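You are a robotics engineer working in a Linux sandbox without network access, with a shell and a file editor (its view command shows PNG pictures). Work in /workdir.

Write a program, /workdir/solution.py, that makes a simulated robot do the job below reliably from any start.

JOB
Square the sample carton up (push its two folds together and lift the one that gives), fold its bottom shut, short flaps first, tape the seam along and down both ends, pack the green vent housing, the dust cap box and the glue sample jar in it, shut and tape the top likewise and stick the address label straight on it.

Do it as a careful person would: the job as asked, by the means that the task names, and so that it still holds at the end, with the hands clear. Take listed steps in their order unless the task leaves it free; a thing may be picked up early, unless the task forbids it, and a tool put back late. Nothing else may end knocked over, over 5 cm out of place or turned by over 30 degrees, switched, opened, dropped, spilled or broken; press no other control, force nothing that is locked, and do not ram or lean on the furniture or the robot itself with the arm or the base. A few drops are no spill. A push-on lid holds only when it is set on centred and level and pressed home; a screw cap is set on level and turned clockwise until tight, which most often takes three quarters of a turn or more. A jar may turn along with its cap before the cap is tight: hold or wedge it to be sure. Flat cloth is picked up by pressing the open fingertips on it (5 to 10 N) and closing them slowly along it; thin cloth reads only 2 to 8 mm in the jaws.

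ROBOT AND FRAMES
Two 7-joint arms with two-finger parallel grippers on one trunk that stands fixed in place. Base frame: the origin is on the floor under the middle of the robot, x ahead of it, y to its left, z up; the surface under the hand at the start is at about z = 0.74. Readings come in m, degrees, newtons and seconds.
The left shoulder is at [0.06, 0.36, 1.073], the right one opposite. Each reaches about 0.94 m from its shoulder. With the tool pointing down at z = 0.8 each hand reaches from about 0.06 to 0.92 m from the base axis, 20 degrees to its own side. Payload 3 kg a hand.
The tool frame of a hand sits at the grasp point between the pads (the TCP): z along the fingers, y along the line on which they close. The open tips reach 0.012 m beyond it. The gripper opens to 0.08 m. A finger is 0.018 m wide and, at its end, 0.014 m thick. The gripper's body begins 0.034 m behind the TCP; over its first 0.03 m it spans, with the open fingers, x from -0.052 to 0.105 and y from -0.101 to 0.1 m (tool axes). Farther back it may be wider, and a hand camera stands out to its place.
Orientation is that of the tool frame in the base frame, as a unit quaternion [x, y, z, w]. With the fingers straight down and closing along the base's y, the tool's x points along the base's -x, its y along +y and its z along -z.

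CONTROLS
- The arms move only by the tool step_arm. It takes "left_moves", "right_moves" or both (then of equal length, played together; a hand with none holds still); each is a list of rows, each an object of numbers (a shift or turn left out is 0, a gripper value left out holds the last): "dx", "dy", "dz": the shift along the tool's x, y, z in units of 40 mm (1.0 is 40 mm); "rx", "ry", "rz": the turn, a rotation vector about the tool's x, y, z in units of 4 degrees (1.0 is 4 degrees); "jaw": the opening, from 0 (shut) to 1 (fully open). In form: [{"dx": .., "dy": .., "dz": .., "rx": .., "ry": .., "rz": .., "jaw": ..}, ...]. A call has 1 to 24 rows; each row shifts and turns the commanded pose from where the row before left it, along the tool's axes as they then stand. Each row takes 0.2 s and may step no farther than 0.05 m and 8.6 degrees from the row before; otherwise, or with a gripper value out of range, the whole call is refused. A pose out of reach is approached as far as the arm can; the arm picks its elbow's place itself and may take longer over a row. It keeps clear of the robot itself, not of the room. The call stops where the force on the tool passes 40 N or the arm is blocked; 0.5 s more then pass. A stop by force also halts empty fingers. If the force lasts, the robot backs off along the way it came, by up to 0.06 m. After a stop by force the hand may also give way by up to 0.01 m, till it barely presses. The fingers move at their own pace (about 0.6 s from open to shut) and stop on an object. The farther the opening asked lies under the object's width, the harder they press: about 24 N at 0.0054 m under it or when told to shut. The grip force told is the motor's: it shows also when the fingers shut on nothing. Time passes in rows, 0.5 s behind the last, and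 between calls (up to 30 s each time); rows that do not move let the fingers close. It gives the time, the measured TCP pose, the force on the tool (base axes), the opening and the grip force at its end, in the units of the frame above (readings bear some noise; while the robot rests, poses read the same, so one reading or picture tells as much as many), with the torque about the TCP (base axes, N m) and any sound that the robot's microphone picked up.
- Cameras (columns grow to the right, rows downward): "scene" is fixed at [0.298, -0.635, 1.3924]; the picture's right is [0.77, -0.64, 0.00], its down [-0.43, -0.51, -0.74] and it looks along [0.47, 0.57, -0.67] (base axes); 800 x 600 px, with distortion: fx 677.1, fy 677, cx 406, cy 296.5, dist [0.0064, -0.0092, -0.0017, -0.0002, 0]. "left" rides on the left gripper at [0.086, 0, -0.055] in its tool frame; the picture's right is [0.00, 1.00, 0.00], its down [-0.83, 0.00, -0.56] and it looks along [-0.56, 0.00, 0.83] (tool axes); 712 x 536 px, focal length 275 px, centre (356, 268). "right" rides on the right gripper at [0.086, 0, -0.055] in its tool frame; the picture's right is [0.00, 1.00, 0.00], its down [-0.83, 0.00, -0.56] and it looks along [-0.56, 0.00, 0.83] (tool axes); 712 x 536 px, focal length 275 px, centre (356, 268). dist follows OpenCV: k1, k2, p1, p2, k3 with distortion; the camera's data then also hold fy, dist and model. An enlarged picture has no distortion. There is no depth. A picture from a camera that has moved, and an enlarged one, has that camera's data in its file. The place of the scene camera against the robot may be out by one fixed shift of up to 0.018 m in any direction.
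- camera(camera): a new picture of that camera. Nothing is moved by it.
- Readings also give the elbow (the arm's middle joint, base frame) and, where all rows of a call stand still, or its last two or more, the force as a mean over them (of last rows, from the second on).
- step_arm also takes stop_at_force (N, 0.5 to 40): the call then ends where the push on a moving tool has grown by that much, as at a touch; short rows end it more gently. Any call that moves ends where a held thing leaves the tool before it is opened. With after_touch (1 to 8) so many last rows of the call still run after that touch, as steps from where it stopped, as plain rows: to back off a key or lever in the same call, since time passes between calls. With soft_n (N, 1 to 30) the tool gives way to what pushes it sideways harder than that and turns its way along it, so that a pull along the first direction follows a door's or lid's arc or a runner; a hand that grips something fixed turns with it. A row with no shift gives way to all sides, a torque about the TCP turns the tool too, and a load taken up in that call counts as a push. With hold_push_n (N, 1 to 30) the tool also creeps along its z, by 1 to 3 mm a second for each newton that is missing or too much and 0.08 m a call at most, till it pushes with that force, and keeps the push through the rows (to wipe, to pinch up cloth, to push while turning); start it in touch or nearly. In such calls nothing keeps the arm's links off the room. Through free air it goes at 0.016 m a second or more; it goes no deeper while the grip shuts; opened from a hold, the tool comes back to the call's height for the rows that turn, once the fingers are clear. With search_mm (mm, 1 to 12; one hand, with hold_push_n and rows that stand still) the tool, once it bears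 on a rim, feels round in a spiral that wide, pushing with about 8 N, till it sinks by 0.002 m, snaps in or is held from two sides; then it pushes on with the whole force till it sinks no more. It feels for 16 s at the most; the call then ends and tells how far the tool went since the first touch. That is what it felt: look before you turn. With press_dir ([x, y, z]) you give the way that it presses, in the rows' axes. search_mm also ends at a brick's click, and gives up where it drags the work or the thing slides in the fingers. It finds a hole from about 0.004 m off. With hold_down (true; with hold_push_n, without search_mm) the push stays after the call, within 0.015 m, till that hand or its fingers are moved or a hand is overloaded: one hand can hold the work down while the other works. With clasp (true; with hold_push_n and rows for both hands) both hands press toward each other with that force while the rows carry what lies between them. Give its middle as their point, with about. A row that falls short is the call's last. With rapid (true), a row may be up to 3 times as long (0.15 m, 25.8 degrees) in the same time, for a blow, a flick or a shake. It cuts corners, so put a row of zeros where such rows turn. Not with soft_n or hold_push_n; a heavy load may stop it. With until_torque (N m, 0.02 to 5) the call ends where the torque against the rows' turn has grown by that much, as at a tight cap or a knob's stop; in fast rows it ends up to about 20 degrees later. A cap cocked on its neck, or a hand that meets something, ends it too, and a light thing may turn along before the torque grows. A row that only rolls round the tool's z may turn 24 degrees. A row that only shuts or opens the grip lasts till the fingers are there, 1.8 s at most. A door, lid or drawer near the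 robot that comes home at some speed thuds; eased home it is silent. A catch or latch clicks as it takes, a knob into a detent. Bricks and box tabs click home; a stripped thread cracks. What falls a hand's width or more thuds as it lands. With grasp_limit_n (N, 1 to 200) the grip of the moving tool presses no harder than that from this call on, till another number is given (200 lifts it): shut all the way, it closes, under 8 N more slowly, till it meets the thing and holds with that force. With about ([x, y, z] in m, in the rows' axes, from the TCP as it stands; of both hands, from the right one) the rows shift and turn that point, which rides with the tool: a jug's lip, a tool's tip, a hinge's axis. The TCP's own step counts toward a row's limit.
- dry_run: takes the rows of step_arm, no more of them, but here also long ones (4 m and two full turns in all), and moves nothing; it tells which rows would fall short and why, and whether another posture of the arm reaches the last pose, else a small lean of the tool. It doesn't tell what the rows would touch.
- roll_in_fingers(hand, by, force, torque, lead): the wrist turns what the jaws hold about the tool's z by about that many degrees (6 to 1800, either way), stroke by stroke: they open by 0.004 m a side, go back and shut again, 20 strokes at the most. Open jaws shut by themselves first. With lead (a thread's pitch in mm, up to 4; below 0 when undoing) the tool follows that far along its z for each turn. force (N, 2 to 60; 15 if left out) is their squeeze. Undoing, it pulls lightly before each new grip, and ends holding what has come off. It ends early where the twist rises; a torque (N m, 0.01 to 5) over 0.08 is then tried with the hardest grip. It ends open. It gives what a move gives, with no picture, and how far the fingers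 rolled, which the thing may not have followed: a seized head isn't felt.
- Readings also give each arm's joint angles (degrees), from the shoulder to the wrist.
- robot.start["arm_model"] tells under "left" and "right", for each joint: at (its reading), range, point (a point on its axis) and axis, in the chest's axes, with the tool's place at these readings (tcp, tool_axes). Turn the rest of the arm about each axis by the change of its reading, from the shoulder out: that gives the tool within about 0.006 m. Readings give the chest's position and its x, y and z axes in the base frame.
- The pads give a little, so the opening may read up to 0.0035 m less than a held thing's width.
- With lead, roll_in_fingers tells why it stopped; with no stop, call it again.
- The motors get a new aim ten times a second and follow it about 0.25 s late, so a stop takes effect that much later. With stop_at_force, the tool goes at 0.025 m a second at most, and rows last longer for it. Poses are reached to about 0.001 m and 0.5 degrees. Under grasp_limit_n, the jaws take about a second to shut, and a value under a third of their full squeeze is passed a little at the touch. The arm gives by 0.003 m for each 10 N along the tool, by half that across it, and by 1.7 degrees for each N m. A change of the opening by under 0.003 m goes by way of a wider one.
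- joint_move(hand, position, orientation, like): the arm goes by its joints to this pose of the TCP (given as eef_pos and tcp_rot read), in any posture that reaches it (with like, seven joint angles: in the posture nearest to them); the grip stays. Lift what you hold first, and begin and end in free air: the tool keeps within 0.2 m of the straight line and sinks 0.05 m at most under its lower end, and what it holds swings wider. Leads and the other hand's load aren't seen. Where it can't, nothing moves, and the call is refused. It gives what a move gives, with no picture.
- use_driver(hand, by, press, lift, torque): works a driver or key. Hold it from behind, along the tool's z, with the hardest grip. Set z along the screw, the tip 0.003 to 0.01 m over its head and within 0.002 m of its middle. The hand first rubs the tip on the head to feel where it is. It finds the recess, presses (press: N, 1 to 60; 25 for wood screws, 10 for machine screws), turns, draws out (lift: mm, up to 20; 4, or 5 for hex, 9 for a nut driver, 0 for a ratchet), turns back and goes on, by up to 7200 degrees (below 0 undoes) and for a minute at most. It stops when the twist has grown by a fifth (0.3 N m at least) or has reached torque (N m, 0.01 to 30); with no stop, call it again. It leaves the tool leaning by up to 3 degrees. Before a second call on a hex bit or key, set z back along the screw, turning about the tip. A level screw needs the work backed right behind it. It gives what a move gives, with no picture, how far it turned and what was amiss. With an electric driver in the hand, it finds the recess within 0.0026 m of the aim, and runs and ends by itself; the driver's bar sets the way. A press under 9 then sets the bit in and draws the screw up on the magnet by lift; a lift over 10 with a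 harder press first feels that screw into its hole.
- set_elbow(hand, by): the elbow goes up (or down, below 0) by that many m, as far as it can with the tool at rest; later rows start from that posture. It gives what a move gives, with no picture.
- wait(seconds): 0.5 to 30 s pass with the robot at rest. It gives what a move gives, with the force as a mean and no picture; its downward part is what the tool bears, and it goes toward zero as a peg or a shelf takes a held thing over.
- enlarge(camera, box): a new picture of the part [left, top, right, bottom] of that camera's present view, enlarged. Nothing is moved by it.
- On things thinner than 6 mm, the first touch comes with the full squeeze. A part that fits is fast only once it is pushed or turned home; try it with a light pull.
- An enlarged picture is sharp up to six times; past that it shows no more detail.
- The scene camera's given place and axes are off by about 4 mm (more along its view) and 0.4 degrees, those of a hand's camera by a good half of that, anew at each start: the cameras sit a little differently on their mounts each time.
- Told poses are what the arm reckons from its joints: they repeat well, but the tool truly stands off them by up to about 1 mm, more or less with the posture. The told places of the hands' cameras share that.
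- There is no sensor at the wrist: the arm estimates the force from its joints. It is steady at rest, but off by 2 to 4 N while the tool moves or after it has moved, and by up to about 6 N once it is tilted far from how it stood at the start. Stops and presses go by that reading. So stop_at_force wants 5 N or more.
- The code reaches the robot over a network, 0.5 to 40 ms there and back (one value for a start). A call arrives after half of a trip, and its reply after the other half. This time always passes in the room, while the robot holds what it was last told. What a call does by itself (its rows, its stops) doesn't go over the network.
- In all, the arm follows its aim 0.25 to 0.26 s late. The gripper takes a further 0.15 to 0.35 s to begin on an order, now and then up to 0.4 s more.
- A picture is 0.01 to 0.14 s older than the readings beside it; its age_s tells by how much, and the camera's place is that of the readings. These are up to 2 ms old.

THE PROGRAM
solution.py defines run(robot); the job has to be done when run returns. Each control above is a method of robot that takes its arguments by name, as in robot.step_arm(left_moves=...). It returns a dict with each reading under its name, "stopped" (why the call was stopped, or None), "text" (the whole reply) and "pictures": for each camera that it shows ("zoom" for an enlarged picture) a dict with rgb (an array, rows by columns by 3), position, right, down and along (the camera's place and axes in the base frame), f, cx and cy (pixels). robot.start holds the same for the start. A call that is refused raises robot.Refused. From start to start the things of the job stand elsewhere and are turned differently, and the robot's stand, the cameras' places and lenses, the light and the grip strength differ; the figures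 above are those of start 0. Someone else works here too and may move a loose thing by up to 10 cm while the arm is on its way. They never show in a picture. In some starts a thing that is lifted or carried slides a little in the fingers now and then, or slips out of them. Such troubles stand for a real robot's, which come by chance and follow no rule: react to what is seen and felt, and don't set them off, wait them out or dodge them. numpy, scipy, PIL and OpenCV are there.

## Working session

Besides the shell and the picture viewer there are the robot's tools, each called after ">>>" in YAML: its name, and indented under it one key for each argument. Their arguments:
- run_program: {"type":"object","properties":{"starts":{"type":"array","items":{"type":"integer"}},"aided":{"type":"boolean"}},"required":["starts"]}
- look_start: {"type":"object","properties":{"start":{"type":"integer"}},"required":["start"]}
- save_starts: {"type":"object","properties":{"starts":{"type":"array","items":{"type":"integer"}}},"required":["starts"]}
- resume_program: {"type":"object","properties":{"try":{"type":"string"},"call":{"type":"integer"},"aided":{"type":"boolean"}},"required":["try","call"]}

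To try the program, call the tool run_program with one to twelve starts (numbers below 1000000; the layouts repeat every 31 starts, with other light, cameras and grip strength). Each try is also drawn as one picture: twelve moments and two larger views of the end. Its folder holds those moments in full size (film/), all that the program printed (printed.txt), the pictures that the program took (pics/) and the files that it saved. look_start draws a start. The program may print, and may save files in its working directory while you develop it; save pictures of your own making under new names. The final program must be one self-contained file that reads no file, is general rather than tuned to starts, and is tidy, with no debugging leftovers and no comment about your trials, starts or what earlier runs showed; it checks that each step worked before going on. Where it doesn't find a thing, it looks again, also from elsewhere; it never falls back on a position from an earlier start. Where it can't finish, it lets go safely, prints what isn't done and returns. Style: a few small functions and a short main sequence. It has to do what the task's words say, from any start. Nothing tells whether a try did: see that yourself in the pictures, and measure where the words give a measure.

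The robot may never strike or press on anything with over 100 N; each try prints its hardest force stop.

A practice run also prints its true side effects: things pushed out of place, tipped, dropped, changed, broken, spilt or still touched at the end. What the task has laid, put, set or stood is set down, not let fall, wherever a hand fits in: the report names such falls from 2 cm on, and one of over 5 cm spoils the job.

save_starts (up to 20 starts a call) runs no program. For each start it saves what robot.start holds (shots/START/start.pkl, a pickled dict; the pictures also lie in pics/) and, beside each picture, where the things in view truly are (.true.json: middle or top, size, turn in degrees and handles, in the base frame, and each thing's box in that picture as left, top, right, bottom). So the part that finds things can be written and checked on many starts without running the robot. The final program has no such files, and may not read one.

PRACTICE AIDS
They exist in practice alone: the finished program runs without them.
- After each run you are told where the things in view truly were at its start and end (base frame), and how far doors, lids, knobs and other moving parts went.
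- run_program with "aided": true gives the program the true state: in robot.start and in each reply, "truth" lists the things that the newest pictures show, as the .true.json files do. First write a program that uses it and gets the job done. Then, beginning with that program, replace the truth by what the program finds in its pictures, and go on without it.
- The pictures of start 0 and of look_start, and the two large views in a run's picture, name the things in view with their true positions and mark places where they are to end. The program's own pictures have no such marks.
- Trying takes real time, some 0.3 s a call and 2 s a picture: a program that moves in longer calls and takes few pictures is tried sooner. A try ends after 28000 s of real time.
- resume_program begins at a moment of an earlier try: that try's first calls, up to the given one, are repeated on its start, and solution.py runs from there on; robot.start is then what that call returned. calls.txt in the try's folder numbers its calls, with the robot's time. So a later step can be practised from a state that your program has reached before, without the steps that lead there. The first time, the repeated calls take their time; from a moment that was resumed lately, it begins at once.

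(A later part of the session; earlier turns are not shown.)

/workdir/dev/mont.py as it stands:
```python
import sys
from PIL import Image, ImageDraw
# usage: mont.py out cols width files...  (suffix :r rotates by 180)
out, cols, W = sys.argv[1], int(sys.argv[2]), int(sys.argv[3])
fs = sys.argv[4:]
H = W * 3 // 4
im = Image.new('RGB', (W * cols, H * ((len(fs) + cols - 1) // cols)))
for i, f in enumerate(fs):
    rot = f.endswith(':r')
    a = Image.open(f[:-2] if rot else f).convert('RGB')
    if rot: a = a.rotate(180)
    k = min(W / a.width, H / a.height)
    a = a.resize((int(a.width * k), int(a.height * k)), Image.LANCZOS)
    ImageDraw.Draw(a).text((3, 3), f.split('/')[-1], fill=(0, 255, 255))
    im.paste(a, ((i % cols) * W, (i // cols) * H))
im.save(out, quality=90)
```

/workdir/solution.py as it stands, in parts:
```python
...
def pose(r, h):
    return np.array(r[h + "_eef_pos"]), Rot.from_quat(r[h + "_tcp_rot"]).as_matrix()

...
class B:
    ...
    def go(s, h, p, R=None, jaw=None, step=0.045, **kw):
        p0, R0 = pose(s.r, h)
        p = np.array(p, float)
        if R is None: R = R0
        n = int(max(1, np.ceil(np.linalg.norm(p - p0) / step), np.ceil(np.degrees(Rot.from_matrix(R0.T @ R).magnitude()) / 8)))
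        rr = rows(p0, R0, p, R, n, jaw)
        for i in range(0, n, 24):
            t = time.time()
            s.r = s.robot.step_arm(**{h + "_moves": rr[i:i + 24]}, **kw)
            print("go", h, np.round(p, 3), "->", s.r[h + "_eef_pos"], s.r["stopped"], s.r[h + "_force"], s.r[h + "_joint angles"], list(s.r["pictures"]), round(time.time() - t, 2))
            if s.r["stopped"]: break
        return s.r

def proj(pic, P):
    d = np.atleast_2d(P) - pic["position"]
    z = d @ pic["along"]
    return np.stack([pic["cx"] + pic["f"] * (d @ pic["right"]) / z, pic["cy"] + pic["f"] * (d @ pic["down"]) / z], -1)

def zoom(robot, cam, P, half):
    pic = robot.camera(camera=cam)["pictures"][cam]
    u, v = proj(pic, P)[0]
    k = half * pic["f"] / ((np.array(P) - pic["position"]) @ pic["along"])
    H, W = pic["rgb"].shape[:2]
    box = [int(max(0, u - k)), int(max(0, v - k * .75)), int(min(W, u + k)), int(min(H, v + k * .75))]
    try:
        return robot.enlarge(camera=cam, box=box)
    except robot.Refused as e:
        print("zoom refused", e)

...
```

View /workdir/v/m.jpg

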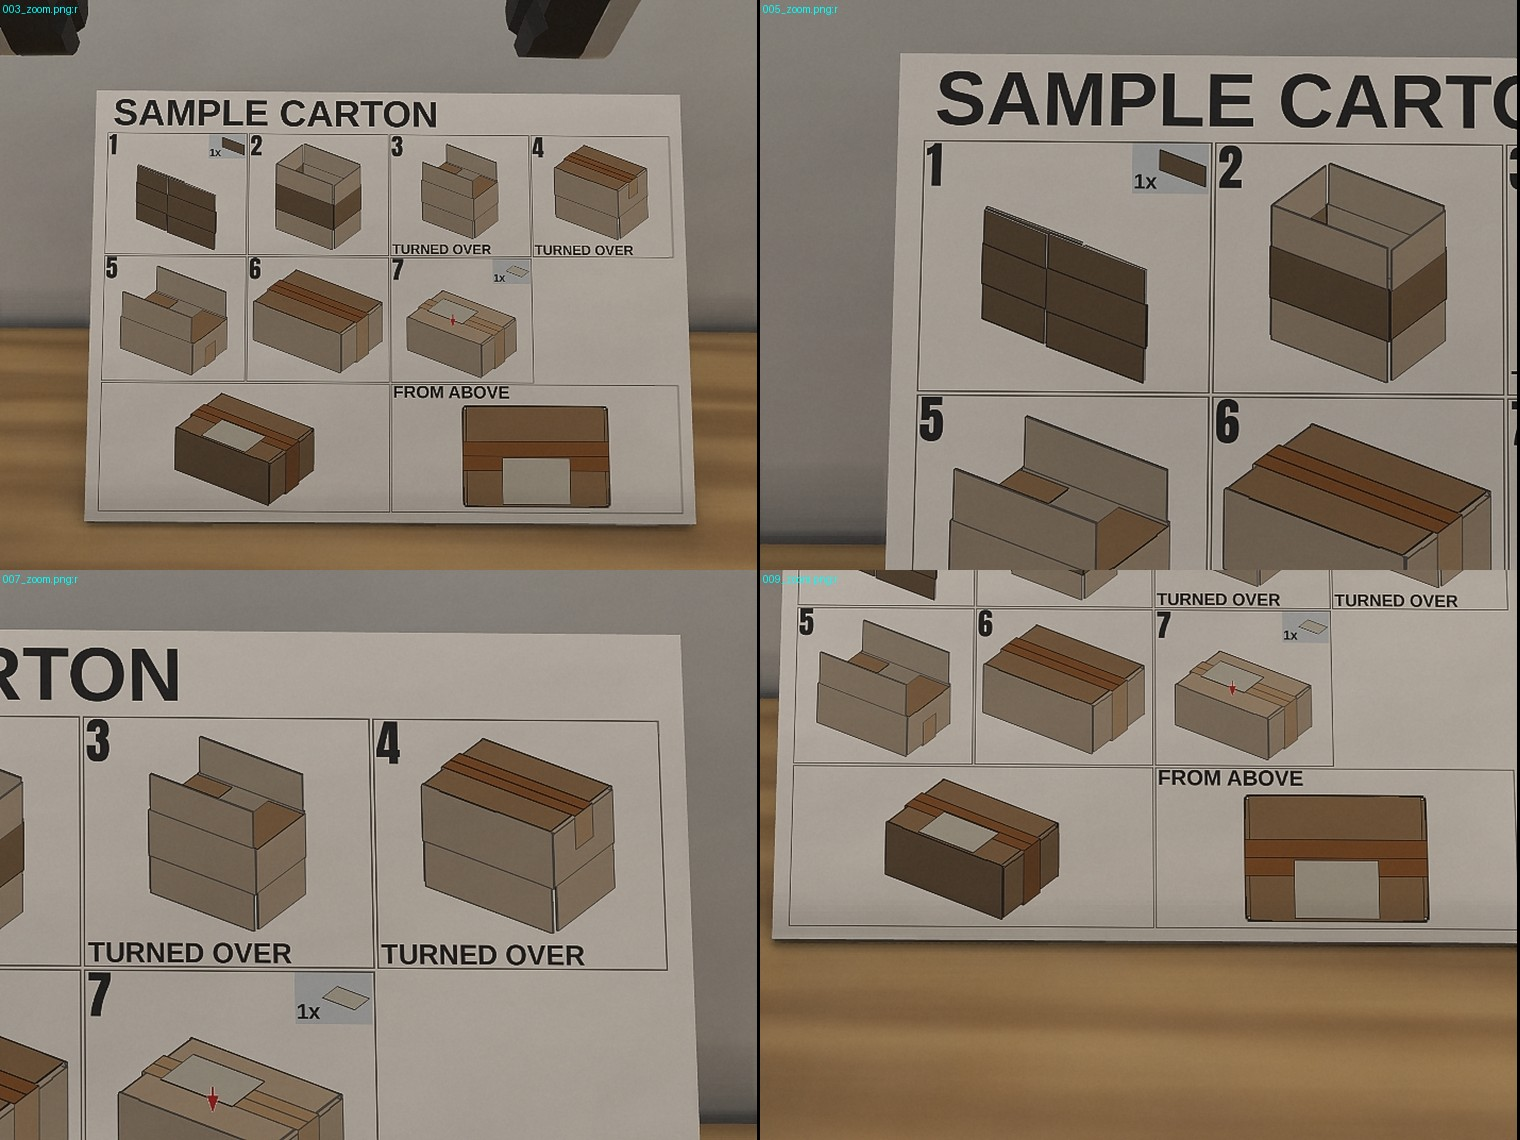

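View /workdir/v/m2.jpg

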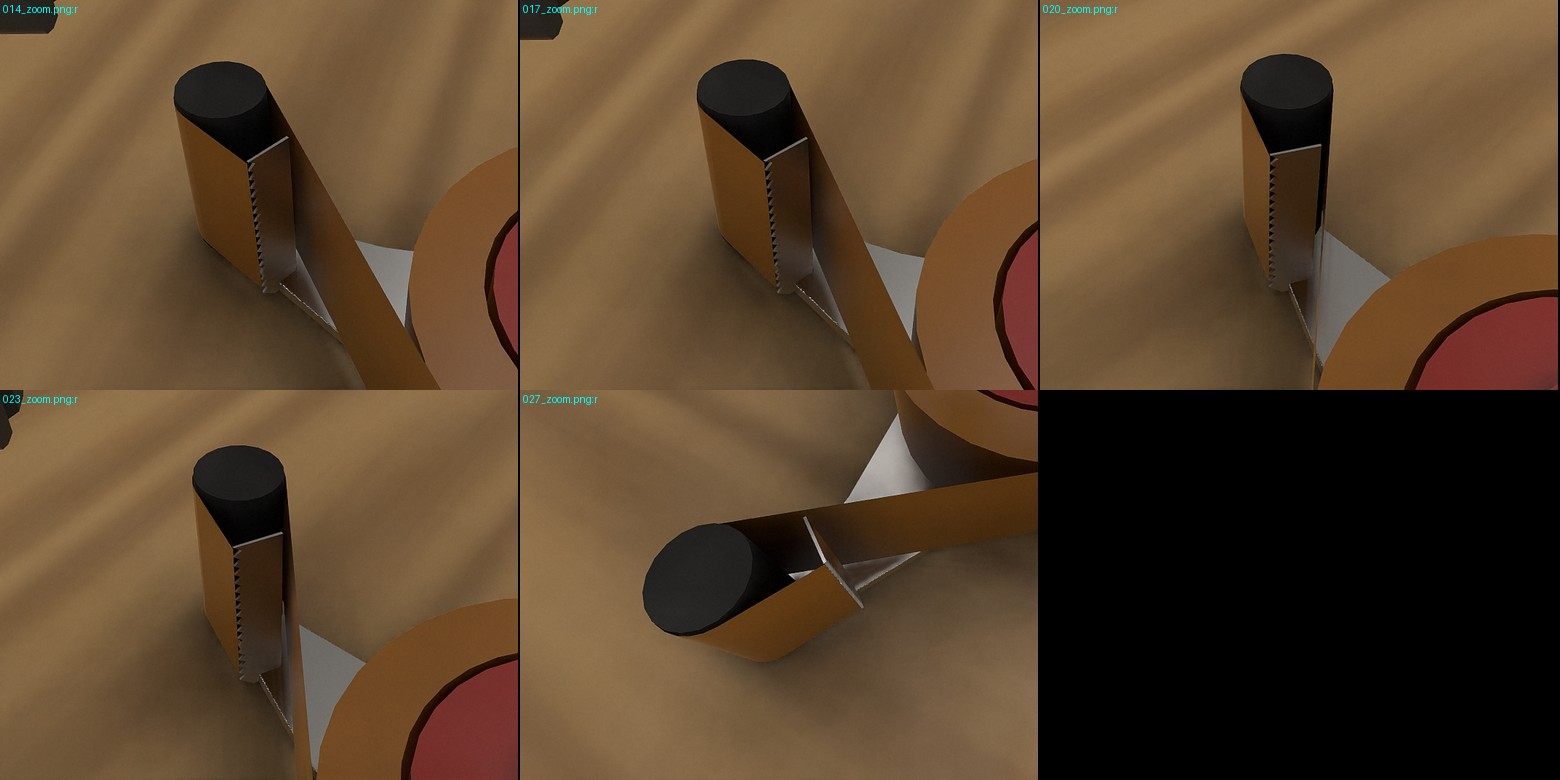

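```bash
cd /workdir
cat > dev/lib.py <<'EOF'
import json, pickle, time
import numpy as np
import cv2
from scipy.spatial.transform import Rotation as Rot

np.set_printoptions(precision=4, suppress=True, linewidth=200)
def rz(d): return Rot.from_euler("z", d, degrees=True).as_matrix()
def ry(d): return Rot.from_euler("y", d, degrees=True).as_matrix()
def rx(d): return Rot.from_euler("x", d, degrees=True).as_matrix()
def V(*a): return np.array(a, float)
def sin(d): return np.sin(np.radians(d))
def cos(d): return np.cos(np.radians(d))
DOWN = np.diag([-1.0, 1.0, -1.0])
TABLE = 0.74

def T(p=(0, 0, 0), R=np.eye(3)):
    M = np.eye(4); M[:3, :3] = R; M[:3, 3] = p
    return M
inv = np.linalg.inv
def ang(A, B): return np.degrees(Rot.from_matrix(A[:3, :3].T @ B[:3, :3]).magnitude())
def dist(A, B): return np.linalg.norm(A[:3, 3] - B[:3, 3])
def blend(A, B, t):
    rv = Rot.from_matrix(A[:3, :3].T @ B[:3, :3]).as_rotvec()
    return T(A[:3, 3] * (1 - t) + B[:3, 3] * t, A[:3, :3] @ Rot.from_rotvec(rv * t).as_matrix())

def proj(pic, P):
    d = np.atleast_2d(P) - pic["position"]
    z = d @ pic["along"]
    return np.stack([pic["cx"] + pic["f"] * (d @ pic["right"]) / z, pic["cy"] + pic["f"] * (d @ pic["down"]) / z], -1)

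class Bot:
    def __init__(s, robot):
        s.robot = robot; s.r = robot.start; s.n = 0
        s.cmd = {h: s.pose(h) for h in ("left", "right")}
        s.T = {}
        s.upd(s.r)
    def upd(s, r):
        s.fresh = {t["name"].replace("sample carton ", ""): t for t in r.get("truth", [])}
        s.T.update(s.fresh)
    def call(s, name, **kw):
        r = getattr(s.robot, name)(**kw); s.n += 1
        if "left_eef_pos" in r: s.r = r
        s.upd(r)
        return r
    def pose(s, h): return T(s.r[h + "_eef_pos"], Rot.from_quat(s.r[h + "_tcp_rot"]).as_matrix())
    def force(s, h): return np.array(s.r[h + "_force"])
    def sync(s, *hs):
        for h in hs or ("left", "right"): s.cmd[h] = s.pose(h)
    def go(s, left=None, right=None, jaw=None, step=0.04, turn=8, hold=0, tag="", **kw):
        P = {h: ([w] if isinstance(w, np.ndarray) else list(w)) for h, w in (("left", left), ("right", right)) if w is not None}
        jaws = jaw if isinstance(jaw, dict) else {h: jaw for h in P}
        cur = {h: s.cmd[h] for h in P}
        dense = {h: [] for h in P}
        for i in range(max(map(len, P.values()))):
            nxt = {h: P[h][min(i, len(P[h]) - 1)] for h in P}
            n = int(max(max(1, np.ceil(dist(cur[h], nxt[h]) / step), np.ceil(ang(cur[h], nxt[h]) / turn)) for h in P))
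            for h in P: dense[h] += [blend(cur[h], nxt[h], (k + 1) / n) for k in range(n)]
            cur = nxt
        for h in P: dense[h] += [cur[h]] * hold
        N = len(next(iter(dense.values())))
        for i in range(0, N, 24):
            args = {}
            for h in P:
                rows = []; A = s.cmd[h]
                for B in dense[h][i:i + 24]:
                    D = inv(A) @ B
                    v = np.r_[D[:3, 3] / 0.04, Rot.from_matrix(D[:3, :3]).as_rotvec(degrees=True) / 4]
                    row = dict(zip(("dx", "dy", "dz", "rx", "ry", "rz"), np.round(v, 6).tolist()))
                    if jaws.get(h) is not None: row["jaw"] = float(jaws[h] / 0.08)
                    rows.append(row); A = B
                args[h + "_moves"] = rows; s.cmd[h] = A
            r = s.call("step_arm", **args, **kw)
            s.show(tag, P)
            if r["stopped"] or "hold_push_n" in kw or "soft_n" in kw:
                s.sync(*P)
            if r["stopped"]: return False
        return True
    def show(s, tag, hs):
        r = s.r
        keys = set(k for k in r)
        extra = [l for l in r["text"].split("\n") if not (l.startswith(("left_", "right_", "chest", "clock")) or "joints allow" in l)]
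        for h in hs:
            M = s.pose(h)
            print(f"#{s.n} {r['clock']:.0f}s {tag} {h[0]} {M[:3,3]} e{np.round((M[:3,3]-s.cmd[h][:3,3])*1000,1)} a{ang(M, s.cmd[h]):.1f} F{r[h+'_force']} o{r[h+'_opening']} q{[round(x) for x in r[h+'_joint angles']]}", *extra)
    def jmove(s, h, M, like=None, tag="jm"):
        kw = dict(like=[float(x) for x in like]) if like is not None else {}
        s.call("joint_move", hand=h, position=M[:3, 3].tolist(), orientation=Rot.from_matrix(M[:3, :3]).as_quat().tolist(), **kw)
        s.cmd[h] = M; s.show(tag, [h]); s.sync(h)
    def grip(s, h, w, **kw): s.go(**{h: s.cmd[h]}, jaw=w, tag="grip", **kw); return s.r[h + "_opening"]
    def pic(s, cam): return s.call("camera", camera=cam)["pictures"][cam]
    def zoom(s, cam, P, half):
        if cam == "scene":
            if not hasattr(s, "scene"): s.scene = s.pic("scene")
            pic = s.scene; H, W = 600, 800
        else:
            M = s.pose(cam); H, W = 536, 712; R = M[:3, :3]
            pic = dict(position=M[:3, 3] + R @ V(.086, 0, -.055), right=R[:, 1], down=R @ V(-.827, 0, -.562), along=R @ V(-.562, 0, .827), f=275, cx=356, cy=268)
        u, v = proj(pic, P)[0]
        k = half * pic["f"] / ((np.array(P) - pic["position"]) @ pic["along"])
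        box = [int(max(0, u - k)), int(max(0, v - k * .75)), int(min(W, u + k)), int(min(H, v + k * .75))]
        try: return s.call("enlarge", camera=cam, box=box)["pictures"]["zoom"]
        except s.robot.Refused as e: print("zoom refused", e)
    def state(s, tag=""):
        F = s.fresh
        c = F.get("sample carton")
        print("   STATE", tag, (c["centre"], c["yaw"], c["tilt"]) if c else None,
              {"".join(w[0] for w in k.split()): t["now"] for k, t in sorted(F.items()) if "now" in t})
EOF
cat > dev/e1.py <<'EOF'

def run(robot):
    b = Bot(robot)
    c = b.T["sample carton"]
    C = T([c["centre"][0], c["centre"][1], TABLE], rz(c["yaw"] + 90))
    RL = rx(-40) @ rz(-90) @ DOWN
    RR = rz(90) @ DOWN
    def tip(p, R): return C @ T(p, R) @ T([0, 0, -0.012])
    b.go(left=tip([0, .135, .1], RL), right=tip([0, -.305, .1], RR), jaw=0.05)
    b.pic("left"); b.pic("right")
    b.go(left=tip([0, .135, .02], RL), right=tip([0, -.305, .012], RR))
    b.go(left=tip([0, .135, -.005], RL), stop_at_force=6, step=0.002, tag="touch")
    b.go(left=b.cmd["left"], hold=2, tag="still")
    b.go(left=tip([0, .135, .008], RL))
    b.go(right=tip([0, -.305, -.003], RR), step=0.003, tag="press")
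    b.go(right=b.cmd["right"], hold=2, tag="still")
    b.go(right=b.cmd["right"], hold=2, tag="still")
    b.go(right=tip([0, -.305, .002], RR))
    b.go(left=tip([0, .124, .008], RL), right=tip([0, -.293, .002], RR), step=0.005)
    b.pic("left"); b.pic("right")
    b.go(right=tip([0, -.275, .002], RR), stop_at_force=6, step=0.002, tag="touch")
    b.state()
    y0 = (inv(C) @ b.cmd["right"])[1, 3]
    print("y0", y0)
    def arc(a):
        k = min(1, (a - 2) / 25)
        return tip([0, y0 + .16 - .16 * cos(a) + 0.002, .002 + .16 * (sin(a) - sin(2)) - 0.008 * k], RR)
    b.go(right=[arc(a) for a in np.arange(3, 20, 1.5)], tag="arc")
    b.pic("scene"); b.state()
    b.go(right=[arc(a) for a in np.arange(20, 61, 4)], tag="arc")
    b.state("nopic")
    b.pic("scene"); b.state()
    b.go(right=[arc(a) for a in np.arange(60, 91, 5)], tag="arc")
    b.pic("scene"); b.state()
    b.go(right=[arc(a) for a in np.arange(90, 49, -5)], tag="back")
    b.pic("scene"); b.state()
    b.go(right=[arc(a) for a in np.arange(50, 111, 5)], tag="arc")
    b.pic("scene"); b.state()
    b.go(right=[arc(a) for a in np.arange(110, 59, -5)], tag="back")
    b.pic("scene"); b.state()
    b.call("wait", seconds=10)
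    b.pic("scene"); b.state()
EOF
cat dev/lib.py dev/e1.py > solution.py
```

```text
(no output)
```

>>> run_program:
  starts: [21]
  aided: true

```text
start 21: the program ran to its end; ended at 43 s after 29 calls; force stops 2, the hardest at 45 N; side effects: none; picture: runs/005_start21/film.png
truly, at the start (base frame, m): sample carton middle [0.712, -0.17, 0.742], turned -91.0 degrees; green vent housing middle [0.704, 0.125, 0.755], turned 65.0 degrees; sample carton inside top [0.667, -0.169, 0.823], turned -91.0 degrees; dust cap box middle [0.864, 0.215, 0.758], turned -101.0 degrees; glue sample jar middle [0.586, 0.027, 0.762], turned 15.0 degrees; address label middle [0.883, 0.08, 0.815], turned -88.0 degrees; sample carton back bottom flap middle [0.617, -0.328, 0.751], turned to 0.0 degrees (shut 90.0, open 0.0); sample carton right bottom flap middle [0.62, -0.368, 0.745], turned to -0.0 degrees (shut 90.0, open 0.0); sample carton front bottom flap middle [0.62, -0.168, 0.742], turned to 0.0 degrees (shut 90.0, open 0.0); sample carton left bottom flap middle [0.625, -0.128, 0.748], turned to 0.0 degrees (shut 90.0, open 0.0); sample carton back wall middle [0.708, -0.33, 0.751], turned to 178.0 degrees (shut 90.0, open 0.0); sample carton right wall middle [0.707, -0.37, 0.745], turned to 2.0 degrees (shut 90.0, open 0.0); sample carton left wall middle [0.712, -0.13, 0.748], turned to 2.0 degrees (shut 90.0, open 0.0); sample carton back top flap middle [0.799, -0.332, 0.751], turned to 0.0 degrees (shut 90.0, open 0.0); sample carton right top flap middle [0.795, -0.372, 0.745], turned to -0.0 degrees (shut 90.0, open 0.0); sample carton front top flap middle [0.803, -0.172, 0.742], turned to 0.0 degrees (shut 90.0, open 0.0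)
truly, at the end (base frame, m): sample carton middle [0.714, -0.116, 0.742], turned -91.0 degrees; green vent housing middle [0.696, 0.138, 0.755], turned 62.0 degrees; sample carton inside top [0.669, -0.115, 0.824], turned -91.0 degrees; glue sample jar middle [0.586, 0.027, 0.762], turned 15.0 degrees; sample carton left wall middle [0.714, -0.076, 0.748], turned to 2.0 degrees (shut 90.0, open 0.0); sample carton left top flap middle [0.802, -0.078, 0.748], turned to 0.1 degrees (shut 90.0, open 0.0); sample carton left bottom flap middle [0.627, -0.074, 0.748], turned to 0.1 degrees (shut 90.0, open 0.0); sample carton front top flap middle [0.805, -0.118, 0.742], turned to 0.0 degrees (shut 90.0, open 0.0); sample carton front bottom flap middle [0.622, -0.114, 0.742], turned to -0.0 degrees (shut 90.0, open 0.0); sample carton right wall middle [0.71, -0.316, 0.745], turned to 2.0 degrees (shut 90.0, open 0.0); sample carton back wall middle [0.711, -0.276, 0.751], turned to 178.0 degrees (shut 90.0, open 0.0); sample carton right bottom flap middle [0.622, -0.315, 0.744], turned to -0.1 degrees (shut 90.0, open 0.0); sample carton right top flap middle [0.797, -0.318, 0.744], turned to -0.1 degrees (shut 90.0, open 0.0); sample carton back bottom flap middle [0.619, -0.274, 0.751], turned to 0.5 degrees (shut 90.0, open 0.0); sample carton back top flap middle [0.802, -0.278, 0.751], turned to 0.5 degrees (shut 90.0, open 0.0); label feeder middle [0.909, 0.08, 0.777], turned -88.0 degrees
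truly, parts that move: sample carton back bottom flap turns from 90 (shut) to 0 (open) degrees: 0 at the start, 0 to 0.5 on the way, 0.5 at the end; sample carton right bottom flap turns from 90 (shut) to 0 (open) degrees: -0 at the start, -0.1 to -0 on the way, -0.1 at the end; sample carton front bottom flap turns from 90 (shut) to 0 (open) degrees: 0 at the start, 0 to 0 on the way, -0 at the end; sample carton left bottom flap turns from 90 (shut) to 0 (open) degrees: 0 at the start, 0 to 0.1 on the way, 0.1 at the end; sample carton back wall turns from 90 (shut) to 0 (open) degrees: 178 at the start, 178 to 178 on the way, 178 at the end; sample carton right wall turns from 90 (shut) to 0 (open) degrees: 2 at the start, 2 to 2 on the way, 2 at the end; sample carton left wall turns from 90 (shut) to 0 (open) degrees: 2 at the start, 2 to 2 on the way, 2 at the end; sample carton back top flap turns from 90 (shut) to 0 (open) degrees: 0 at the start, 0 to 0.5 on the way, 0.5 at the end
 -5.2  1.1] a0.4 F[1.2, -10.2, -0.1] o0.05 q[-10, 40, 3, 103, -4, 37, -93] stops so far: 1, the hardest at 40 N
   STATE  ([0.711, -0.153, 0.754], -91.0, 6) {'bbf': 0.0, 'btf': 0.0, 'bw': 178.0, 'fbf': 0.0, 'ftf': 0.0, 'lbf': 0.0, 'ltf': 0.0, 'lw': 2.0, 'rbf': -0.0, 'rtf': -0.0, 'rw': 2.0}
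#18 22s arc r [ 0.7101 -0.3937  0.8798] e[  1.5 -30.7   0.8] a1.3 F[-1.4, -0.9, -0.8] o0.05 q[-6, 31, 4, 104, -5, 45, -88] stops so far: 2, the hardest at 45 N stopped in row 11 (right hand): the force on the tool passed its limit at 45 N (the readings are from after the stop); the commanded pose is now the measured one
   STATE nopic ([0.714, -0.116, 0.742], -91.0, 0) {'bbf': 0.5, 'btf': 0.5, 'bw': 178.0, 'fbf': -0.0, 'ftf': 0.0, 'lbf': 0.1, 'ltf': 0.1, 'lw': 2.0, 'rbf': -0.1, 'rtf': -0.1, 'rw': 2.0}
   STATE  ([0.714, -0.116, 0.742], -91.0, 0) {'bbf': 0.5, 'btf': 0.5, 'bw': 178.0, 'fbf': -0.0, 'ftf': 0.0, 'lbf': 0.1, 'ltf': 0.1, 'lw': 2.0, 'rbf': -0.1, 'rtf': -0.1, 'rw': 2.0}
#20 24s arc r [ 0.7103 -0.2839  0.9005] e[ 0.3 -0.9  0.1] a0.2 F[1.5, -0.6, -0.5] o0.05 q[0, 30, 7, 103, -5, 48, -79] stops so far: 2, the hardest at 45 N
   STATE  ([0.714, -0.116, 0.742], -91.0, 0) {'bbf': 0.5, 'btf': 0.5, 'bw': 178.0, 'fbf': -0.0, 'ftf': 0.0, 'lbf': 0.1, 'ltf': 0.1, 'lw': 2.0, 'rbf': -0.1, 'rtf': -0.1, 'rw': 2.0}
#22 26s back r [ 0.7084 -0.3866  0.8639] e[ 0.2 -0.8  0.9] a0.2 F[0.3, 0.5, -0.7] o0.05 q[-7, 32, 6, 105, -4, 43, -88] stops so far: 2, the hardest at 45 N
   STATE  ([0.714, -0.116, 0.742], -91.0, 0) {'bbf': 0.5, 'btf': 0.5, 'bw': 178.0, 'fbf': -0.0, 'ftf': 0.0, 'lbf': 0.1, 'ltf': 0.1, 'lw': 2.0, 'rbf': -0.1, 'rtf': -0.1, 'rw': 2.0}
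#24 30s arc r [ 0.7114 -0.2294  0.8912] e[ 0.4 -1.1  0.4] a0.2 F[0.2, -0.3, -1.3] o0.05 q[4, 32, 8, 100, -6, 48, -74] stops so far: 2, the hardest at 45 N
   STATE  ([0.714, -0.116, 0.742], -91.0, 0) {'bbf': 0.5, 'btf': 0.5, 'bw': 178.0, 'fbf': -0.0, 'ftf': 0.0, 'lbf': 0.1, 'ltf': 0.1, 'lw': 2.0, 'rbf': -0.1, 'rtf': -0.1, 'rw': 2.0}
#26 32s back r [ 0.7081 -0.3632  0.8794] e[-0.5 -0.2  0.4] a0.2 F[1.4, 1.1, -0.6] o0.05 q[-6, 31, 7, 105, -5, 44, -86] stops so far: 2, the hardest at 45 N
   STATE  ([0.714, -0.116, 0.742], -91.0, 0) {'bbf': 0.5, 'btf': 0.5, 'bw': 178.0, 'fbf': -0.0, 'ftf': 0.0, 'lbf': 0.1, 'ltf': 0.1, 'lw': 2.0, 'rbf': -0.1, 'rtf': -0.1, 'rw': 2.0}
   STATE  ([0.714, -0.116, 0.742], -91.0, 0) {'bbf': 0.5, 'btf': 0.5, 'bw': 178.0, 'fbf': -0.0, 'ftf': 0.0, 'lbf': 0.1, 'ltf': 0.1, 'lw': 2.0, 'rbf': -0.1, 'rtf': -0.1, 'rw': 2.0}
```

```bash
cd /workdir; D=$(ls -d runs/* | tail -1); cat $D/printed.txt | cut -c1-330
```

```text
#1 3s  l [ 0.7141 -0.0283  0.8491] e[-0.4 -1.  -0.1] a0.3 F[-0.2, 1.8, 3.3] o0.05 q[-2, 56, 36, 86, 18, 33, -88]
#1 3s  r [ 0.7068 -0.475   0.8528] e[ 0.1 -0.   0.8] a0.4 F[0.9, 0.8, -0.9] o0.05 q[-13, 35, 3, 102, -3, 43, -98]
#4 4s  l [ 0.7177 -0.0283  0.7859] e[ 3.2 -1.  16.7] a4.2 F[-4.2, -1.9, 30.2] o0.05 q[3, 62, 31, 81, 15, 30, -86]
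#4 4s  r [ 0.7059 -0.4751  0.7652] e[-0.8 -0.1  1.2] a0.2 F[0.0, -0.2, 0.5] o0.05 q[-12, 45, 2, 100, -3, 35, -97]
#5 6s touch l [ 0.7182 -0.0288  0.7838] e[ 3.7 -1.5 39.6] a5.6 F[0.6, 1.7, 0.5] o0.05 q[4, 61, 30, 81, 14, 30, -85] stopped in row 4 (left hand): the force on the tool changed by as much as was asked; the commanded pose now lies on the row's line, as far along as the tool got
#6 7s still l [ 0.7181 -0.0285  0.7836] e[-0.1  0.3 -0.2] a0.5 F[-0.4, 2.4, 1.7] o0.05 q[4, 62, 30, 81, 14, 30, -85]
#7 8s  l [ 0.7215 -0.0287  0.781 ] e[ 7.  -1.4 23.8] a3.6 F[-0.3, 2.5, -0.5] o0.05 q[3, 63, 31, 80, 14, 30, -87] stops so far: 1, the hardest at 40 N stopped in row 1 (left hand): the force on the tool passed its limit at 40 N (the readings are from after the stop); the commanded pose is now the measured one
#8 9s press r [ 0.7072 -0.4747  0.752 ] e[0.5 0.3 3. ] a0.2 F[1.4, 2.7, 3.2] o0.0499 q[-12, 46, 3, 99, -4, 34, -97] stops so far: 1, the hardest at 40 N
#9 10s still r [ 0.7072 -0.4747  0.752 ] e[0.5 0.3 3. ] a0.2 F[1.8, 2.2, 3.2] o0.0499 q[-13, 46, 3, 100, -4, 34, -97] stops so far: 1, the hardest at 40 N
#10 12s still r [ 0.7072 -0.4747  0.752 ] e[0.5 0.3 3. ] a0.2 F[1.9, 2.5, 3.2] o0.0499 q[-13, 46, 3, 100, -4, 34, -97] stops so far: 1, the hardest at 40 N
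#11 12s  r [ 0.7063 -0.4752  0.7542] e[-0.4 -0.2  0.2] a0.3 F[0.7, 0.0, -2.0] o0.05 q[-12, 46, 3, 100, -4, 34, -97] stops so far: 1, the hardest at 40 N
#12 14s  l [ 0.7153 -0.0373  0.7621] e[1.  1.  4.9] a1.1 F[0.3, 3.8, 10.2] o0.05 q[2, 66, 34, 79, 15, 29, -90] stops so far: 1, the hardest at 40 N
#12 14s  r [ 0.7065 -0.4631  0.7547] e[-0.4 -0.1  0.7] a0.3 F[0.1, -1.2, -2.2] o0.05 q[-12, 46, 3, 100, -4, 34, -96] stops so far: 1, the hardest at 40 N
#15 16s touch r [ 0.7065 -0.4468  0.7551] e[-0.7 -1.8  1.1] a0.4 F[2.5, -4.4, -1.9] o0.05 q[-10, 46, 3, 101, -4, 34, -94] stops so far: 1, the hardest at 40 N
   STATE  ([0.711, -0.158, 0.742], -91.0, 0) {'btf': 0.0, 'bw': 178.0, 'fbf': 0.0, 'ftf': 0.0, 'lbf': 0.0, 'ltf': 0.0, 'lw': 2.0, 'rbf': -0.0, 'rtf': -0.0, 'rw': 2.0}
y0 -0.275
#16 19s arc r [ 0.707  -0.439   0.7973] e[-0.4 -5.2  1.1] a0.4 F[1.2, -10.2, -0.1] o0.05 q[-10, 40, 3, 103, -4, 37, -93] stops so far: 1, the hardest at 40 N
   STATE  ([0.711, -0.153, 0.754], -91.0, 6) {'bbf': 0.0, 'btf': 0.0, 'bw': 178.0, 'fbf': 0.0, 'ftf': 0.0, 'lbf': 0.0, 'ltf': 0.0, 'lw': 2.0, 'rbf': -0.0, 'rtf': -0.0, 'rw': 2.0}
#18 22s arc r [ 0.7101 -0.3937  0.8798] e[  1.5 -30.7   0.8] a1.3 F[-1.4, -0.9, -0.8] o0.05 q[-6, 31, 4, 104, -5, 45, -88] stops so far: 2, the hardest at 45 N stopped in row 11 (right hand): the force on the tool passed its limit at 45 N (the readings are from after the stop); the commanded pose is now the measured one
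   STATE nopic ([0.714, -0.116, 0.742], -91.0, 0) {'bbf': 0.5, 'btf': 0.5, 'bw': 178.0, 'fbf': -0.0, 'ftf': 0.0, 'lbf': 0.1, 'ltf': 0.1, 'lw': 2.0, 'rbf': -0.1, 'rtf': -0.1, 'rw': 2.0}
   STATE  ([0.714, -0.116, 0.742], -91.0, 0) {'bbf': 0.5, 'btf': 0.5, 'bw': 178.0, 'fbf': -0.0, 'ftf': 0.0, 'lbf': 0.1, 'ltf': 0.1, 'lw': 2.0, 'rbf': -0.1, 'rtf': -0.1, 'rw': 2.0}
#20 24s arc r [ 0.7103 -0.2839  0.9005] e[ 0.3 -0.9  0.1] a0.2 F[1.5, -0.6, -0.5] o0.05 q[0, 30, 7, 103, -5, 48, -79] stops so far: 2, the hardest at 45 N
   STATE  ([0.714, -0.116, 0.742], -91.0, 0) {'bbf': 0.5, 'btf': 0.5, 'bw': 178.0, 'fbf': -0.0, 'ftf': 0.0, 'lbf': 0.1, 'ltf': 0.1, 'lw': 2.0, 'rbf': -0.1, 'rtf': -0.1, 'rw': 2.0}
#22 26s back r [ 0.7084 -0.3866  0.8639] e[ 0.2 -0.8  0.9] a0.2 F[0.3, 0.5, -0.7] o0.05 q[-7, 32, 6, 105, -4, 43, -88] stops so far: 2, the hardest at 45 N
   STATE  ([0.714, -0.116, 0.742], -91.0, 0) {'bbf': 0.5, 'btf': 0.5, 'bw': 178.0, 'fbf': -0.0, 'ftf': 0.0, 'lbf': 0.1, 'ltf': 0.1, 'lw': 2.0, 'rbf': -0.1, 'rtf': -0.1, 'rw': 2.0}
#24 30s arc r [ 0.7114 -0.2294  0.8912] e[ 0.4 -1.1  0.4] a0.2 F[0.2, -0.3, -1.3] o0.05 q[4, 32, 8, 100, -6, 48, -74] stops so far: 2, the hardest at 45 N
   STATE  ([0.714, -0.116, 0.742], -91.0, 0) {'bbf': 0.5, 'btf': 0.5, 'bw': 178.0, 'fbf': -0.0, 'ftf': 0.0, 'lbf': 0.1, 'ltf': 0.1, 'lw': 2.0, 'rbf': -0.1, 'rtf': -0.1, 'rw': 2.0}
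#26 32s back r [ 0.7081 -0.3632  0.8794] e[-0.5 -0.2  0.4] a0.2 F[1.4, 1.1, -0.6] o0.05 q[-6, 31, 7, 105, -5, 44, -86] stops so far: 2, the hardest at 45 N
   STATE  ([0.714, -0.116, 0.742], -91.0, 0) {'bbf': 0.5, 'btf': 0.5, 'bw': 178.0, 'fbf': -0.0, 'ftf': 0.0, 'lbf': 0.1, 'ltf': 0.1, 'lw': 2.0, 'rbf': -0.1, 'rtf': -0.1, 'rw': 2.0}
   STATE  ([0.714, -0.116, 0.742], -91.0, 0) {'bbf': 0.5, 'btf': 0.5, 'bw': 178.0, 'fbf': -0.0, 'ftf': 0.0, 'lbf': 0.1, 'ltf': 0.1, 'lw': 2.0, 'rbf': -0.1, 'rtf': -0.1, 'rw': 2.0}
```

```bash
cd /workdir; D=$(ls -d runs/* | tail -1); ls $D/pics/*.png | xargs -n1 basename | tr '\n' ' '; F="$(ls $D/pics/*left.png | tail -1):r $(ls $D/pics/*right.png | tail -1):r $(ls $D/pics/*scene.png | sed -n 2p) $(ls $D/pics/*left.png | sed -n 2p):r"; python3 dev/mont.py v/m.jpg 2 712 $F
```

```text
000_left.png 000_right.png 000_scene.png 002_left.png 003_right.png 015_left.png 016_right.png 020_scene.png 022_scene.png 024_scene.png 026_scene.png 028_scene.png 030_scene.png 033_scene.png 
```

View /workdir/v/m.jpg

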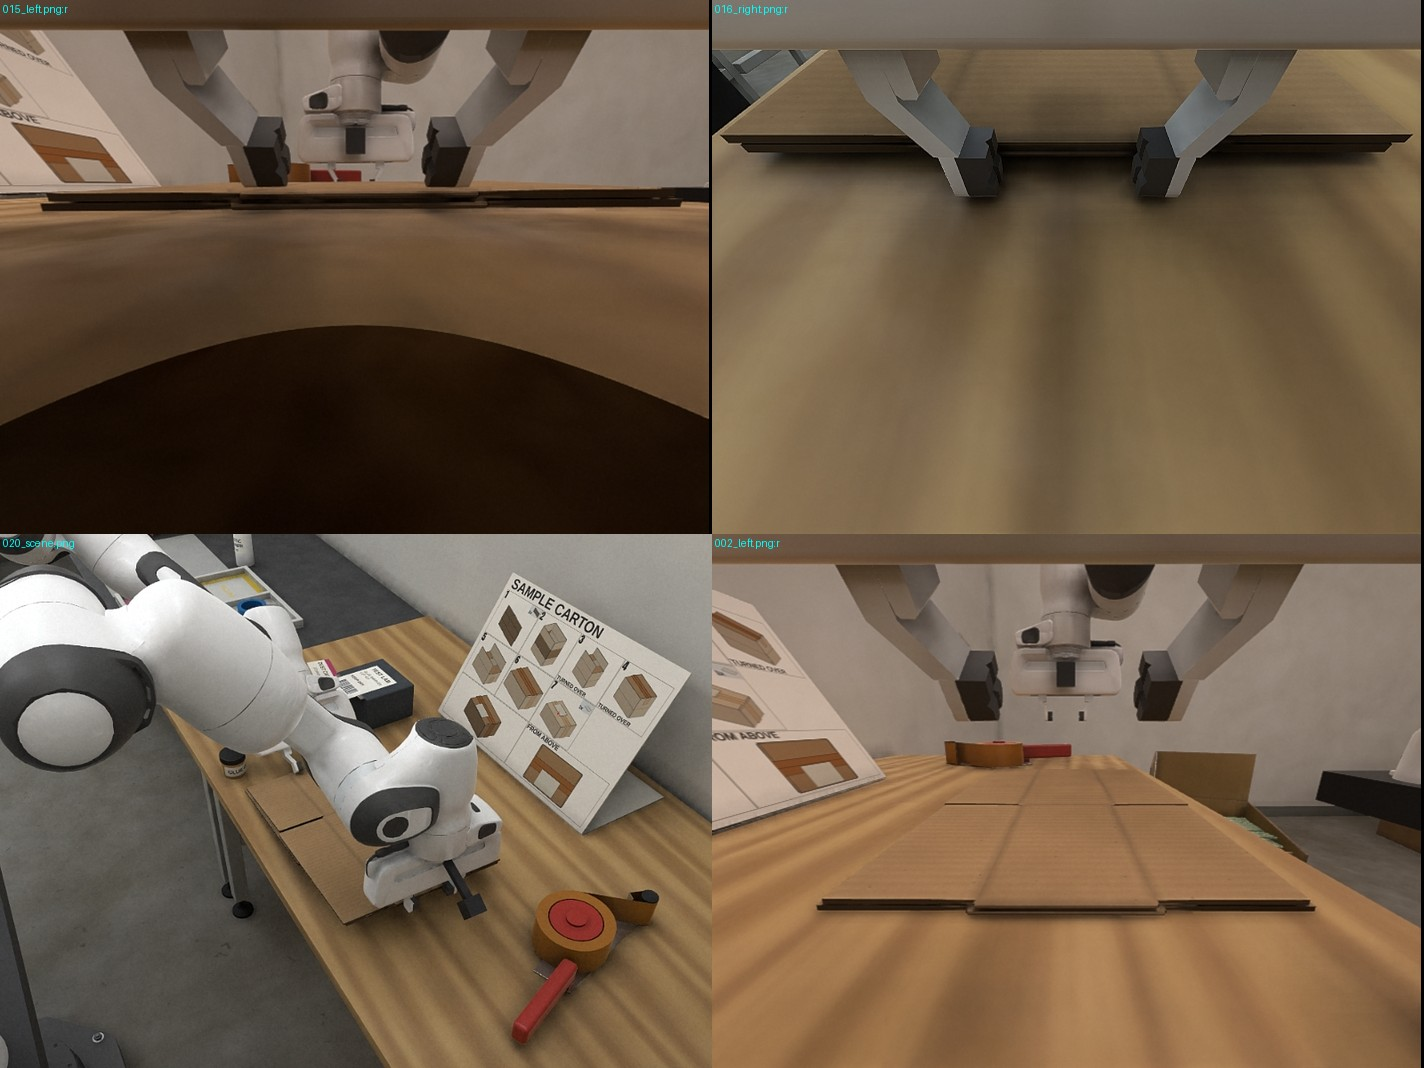

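```bash
cd /workdir; sed -i 's/("left_", "right_", "chest", "clock")/("left_", "right_", "chest", "clock", "stops so far")/' dev/lib.py; cat > dev/e1.py <<'EOF'

def run(robot):
    b = Bot(robot)
    c = b.T["sample carton"]
    C = T([c["centre"][0], c["centre"][1], TABLE], rz(c["yaw"] + 90))
    RL = rz(-90) @ DOWN
    RR = rz(90) @ DOWN
    def tip(p, R): return C @ T(p, R) @ T([0, 0, -0.012])
    b.go(left=tip([0, .135, .1], RL), right=tip([0, -.305, .1], RR), jaw=0.05)
    b.go(left=tip([0, .135, .02], RL), right=tip([0, -.305, .02], RR))
    b.go(left=tip([0, .135, -.001], RL), right=tip([0, -.305, .001], RR), step=0.005)
    b.go(right=tip([0, -.275, .001], RR), stop_at_force=6, step=0.002, tag="touch")
    b.state()
    b.pic("left"); b.pic("right"); b.pic("scene")
    y0 = (inv(C) @ b.cmd["right"])[1, 3]
    print("y0", y0)
    for d in (1, 2, 3, 4, 5):
        b.go(right=tip([0, y0 + d * .001, .001], RR), hold=2, tag="push"); b.state()
    for d in (3, 6, 10, 15, 20):
        b.go(right=tip([0, y0 + .005, .001 + d * .001], RR), hold=2, tag="lift"); b.state()
    def arc(a):
        k = min(1, (a - 2) / 25)
        return tip([0, y0 + .16 - .16 * cos(a) + 0.003, .002 + .16 * (sin(a) - sin(2)) - 0.004 * k], RR)
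    if b.T["left wall"]["now"] < 4: return
    b.go(right=[arc(a) for a in np.arange(10, 20, 1.5)], tag="arc"); b.state()
    b.go(right=[arc(a) for a in np.arange(20, 41, 4)], tag="arc"); b.state()
    b.go(right=[arc(a) for a in np.arange(40, 61, 4)], tag="arc"); b.state()
    b.pic("scene"); b.state()
    b.go(right=[arc(a) for a in np.arange(60, 76, 5)], tag="arc"); b.state()
    b.go(right=[arc(a) for a in np.arange(75, 29, -5)], tag="back"); b.state()
    b.call("wait", seconds=10)
    b.pic("scene"); b.state()
EOF
cat dev/lib.py dev/e1.py > solution.py
cat > dev/tail.py <<'EOF'

_run = run
def run(robot):
    try: _run(robot)
    except Exception:
        import traceback; print(traceback.format_exc())
    print(" " * 3200)
EOF
cat dev/tail.py >> solution.py
```

```text
(no output)
```

>>> run_program:
  starts: [21]
  aided: true

```text
start 21: the program ran to its end; ended at 20 s after 17 calls; force stops 0; side effects: lab carton is still touched; lab carton right is still touched; lab carton left is still touched; picture: runs/006_start21/film.png
truly, at the start (base frame, m): sample carton middle [0.712, -0.17, 0.742], turned -91.0 degrees; green vent housing middle [0.704, 0.125, 0.755], turned 65.0 degrees; sample carton inside top [0.667, -0.169, 0.823], turned -91.0 degrees; dust cap box middle [0.864, 0.215, 0.758], turned -101.0 degrees; glue sample jar middle [0.586, 0.027, 0.762], turned 15.0 degrees; address label middle [0.883, 0.08, 0.815], turned -88.0 degrees; sample carton back bottom flap middle [0.617, -0.328, 0.751], turned to 0.0 degrees (shut 90.0, open 0.0); sample carton right bottom flap middle [0.62, -0.368, 0.745], turned to -0.0 degrees (shut 90.0, open 0.0); sample carton front bottom flap middle [0.62, -0.168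, 0.742], turned to 0.0 degrees (shut 90.0, open 0.0); sample carton left bottom flap middle [0.625, -0.128, 0.748], turned to 0.0 degrees (shut 90.0, open 0.0); sample carton back wall middle [0.708, -0.33, 0.751], turned to 178.0 degrees (shut 90.0, open 0.0); sample carton right wall middle [0.707, -0.37, 0.745], turned to 2.0 degrees (shut 90.0, open 0.0); sample carton left wall middle [0.712, -0.13, 0.748], turned to 2.0 degrees (shut 90.0, open 0.0); sample carton back top flap middle [0.799, -0.332, 0.751], turned to 0.0 degrees (shut 90.0, open 0.0); sample carton right top flap middle [0.795, -0.372, 0.745], turned to -0.0 degrees (shut 90.0, open 0.0); sample carton front top flap middle [0.803, -0.172, 0.742], turned to 0.0 degrees (shut 90.0, open 0.0)
truly, at the end (base frame, m): sample carton middle [0.711, -0.16, 0.748], turned -91.0 degrees; dust cap box middle [0.864, 0.215, 0.758], turned -101.0 degrees; glue sample jar middle [0.586, 0.027, 0.762], turned 15.0 degrees; address label middle [0.883, 0.08, 0.815], turned -88.0 degrees; sample carton left wall middle [0.712, -0.12, 0.753], turned to 2.0 degrees (shut 90.0, open 0.0); sample carton right wall middle [0.707, -0.36, 0.76], turned to 2.0 degrees (shut 90.0, open 0.0); sample carton left top flap middle [0.799, -0.121, 0.753], turned to 0.0 degrees (shut 90.0, open 0.0); sample carton right top flap middle [0.794, -0.361, 0.76], turned to -0.0 degrees (shut 90.0, open 0.0); sample carton left bottom flap middle [0.624, -0.118, 0.753], turned to 0.0 degrees (shut 90.0, open 0.0); sample carton right bottom flap middle [0.62, -0.358, 0.76], turned to -0.0 degrees (shut 90.0, open 0.0); sample carton back wall middle [0.708, -0.319, 0.765], turned to 178.0 degrees (shut 90.0, open 0.0); sample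 carton front top flap middle [0.802, -0.162, 0.748], turned to -0.0 degrees (shut 90.0, open 0.0); sample carton back top flap middle [0.799, -0.321, 0.765], turned to 0.0 degrees (shut 90.0, open 0.0); sample carton front bottom flap middle [0.62, -0.158, 0.748], turned to 0.0 degrees (shut 90.0, open 0.0); sample carton back bottom flap middle [0.616, -0.317, 0.765], turned to 0.0 degrees (shut 90.0, open 0.0); red tape gun middle [0.828, -0.596, 0.769], turned 21.0 degrees
truly, parts that move: sample carton back bottom flap turns from 90 (shut) to 0 (open) degrees: 0 at the start, 0 to 0 on the way, 0 at the end; sample carton right bottom flap turns from 90 (shut) to 0 (open) degrees: -0 at the start, -0 to -0 on the way, -0 at the end; sample carton front bottom flap turns from 90 (shut) to 0 (open) degrees: 0 at the start, 0 to 0 on the way, 0 at the end; sample carton left bottom flap turns from 90 (shut) to 0 (open) degrees: 0 at the start, 0 to 0 on the way, 0 at the end; sample carton back wall turns from 90 (shut) to 0 (open) degrees: 178 at the start, 178 to 178 on the way, 178 at the end; sample carton right wall turns from 90 (shut) to 0 (open) degrees: 2 at the start, 2 to 2 on the way, 2 at the end; sample carton left wall turns from 90 (shut) to 0 (open) degrees: 2 at the start, 2 to 2 on the way, 2 at the end; sample carton back top flap turns from 90 (shut) to 0 (open) degrees: 0 at the start, 0 to 0 on the way, 0 at the end
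```

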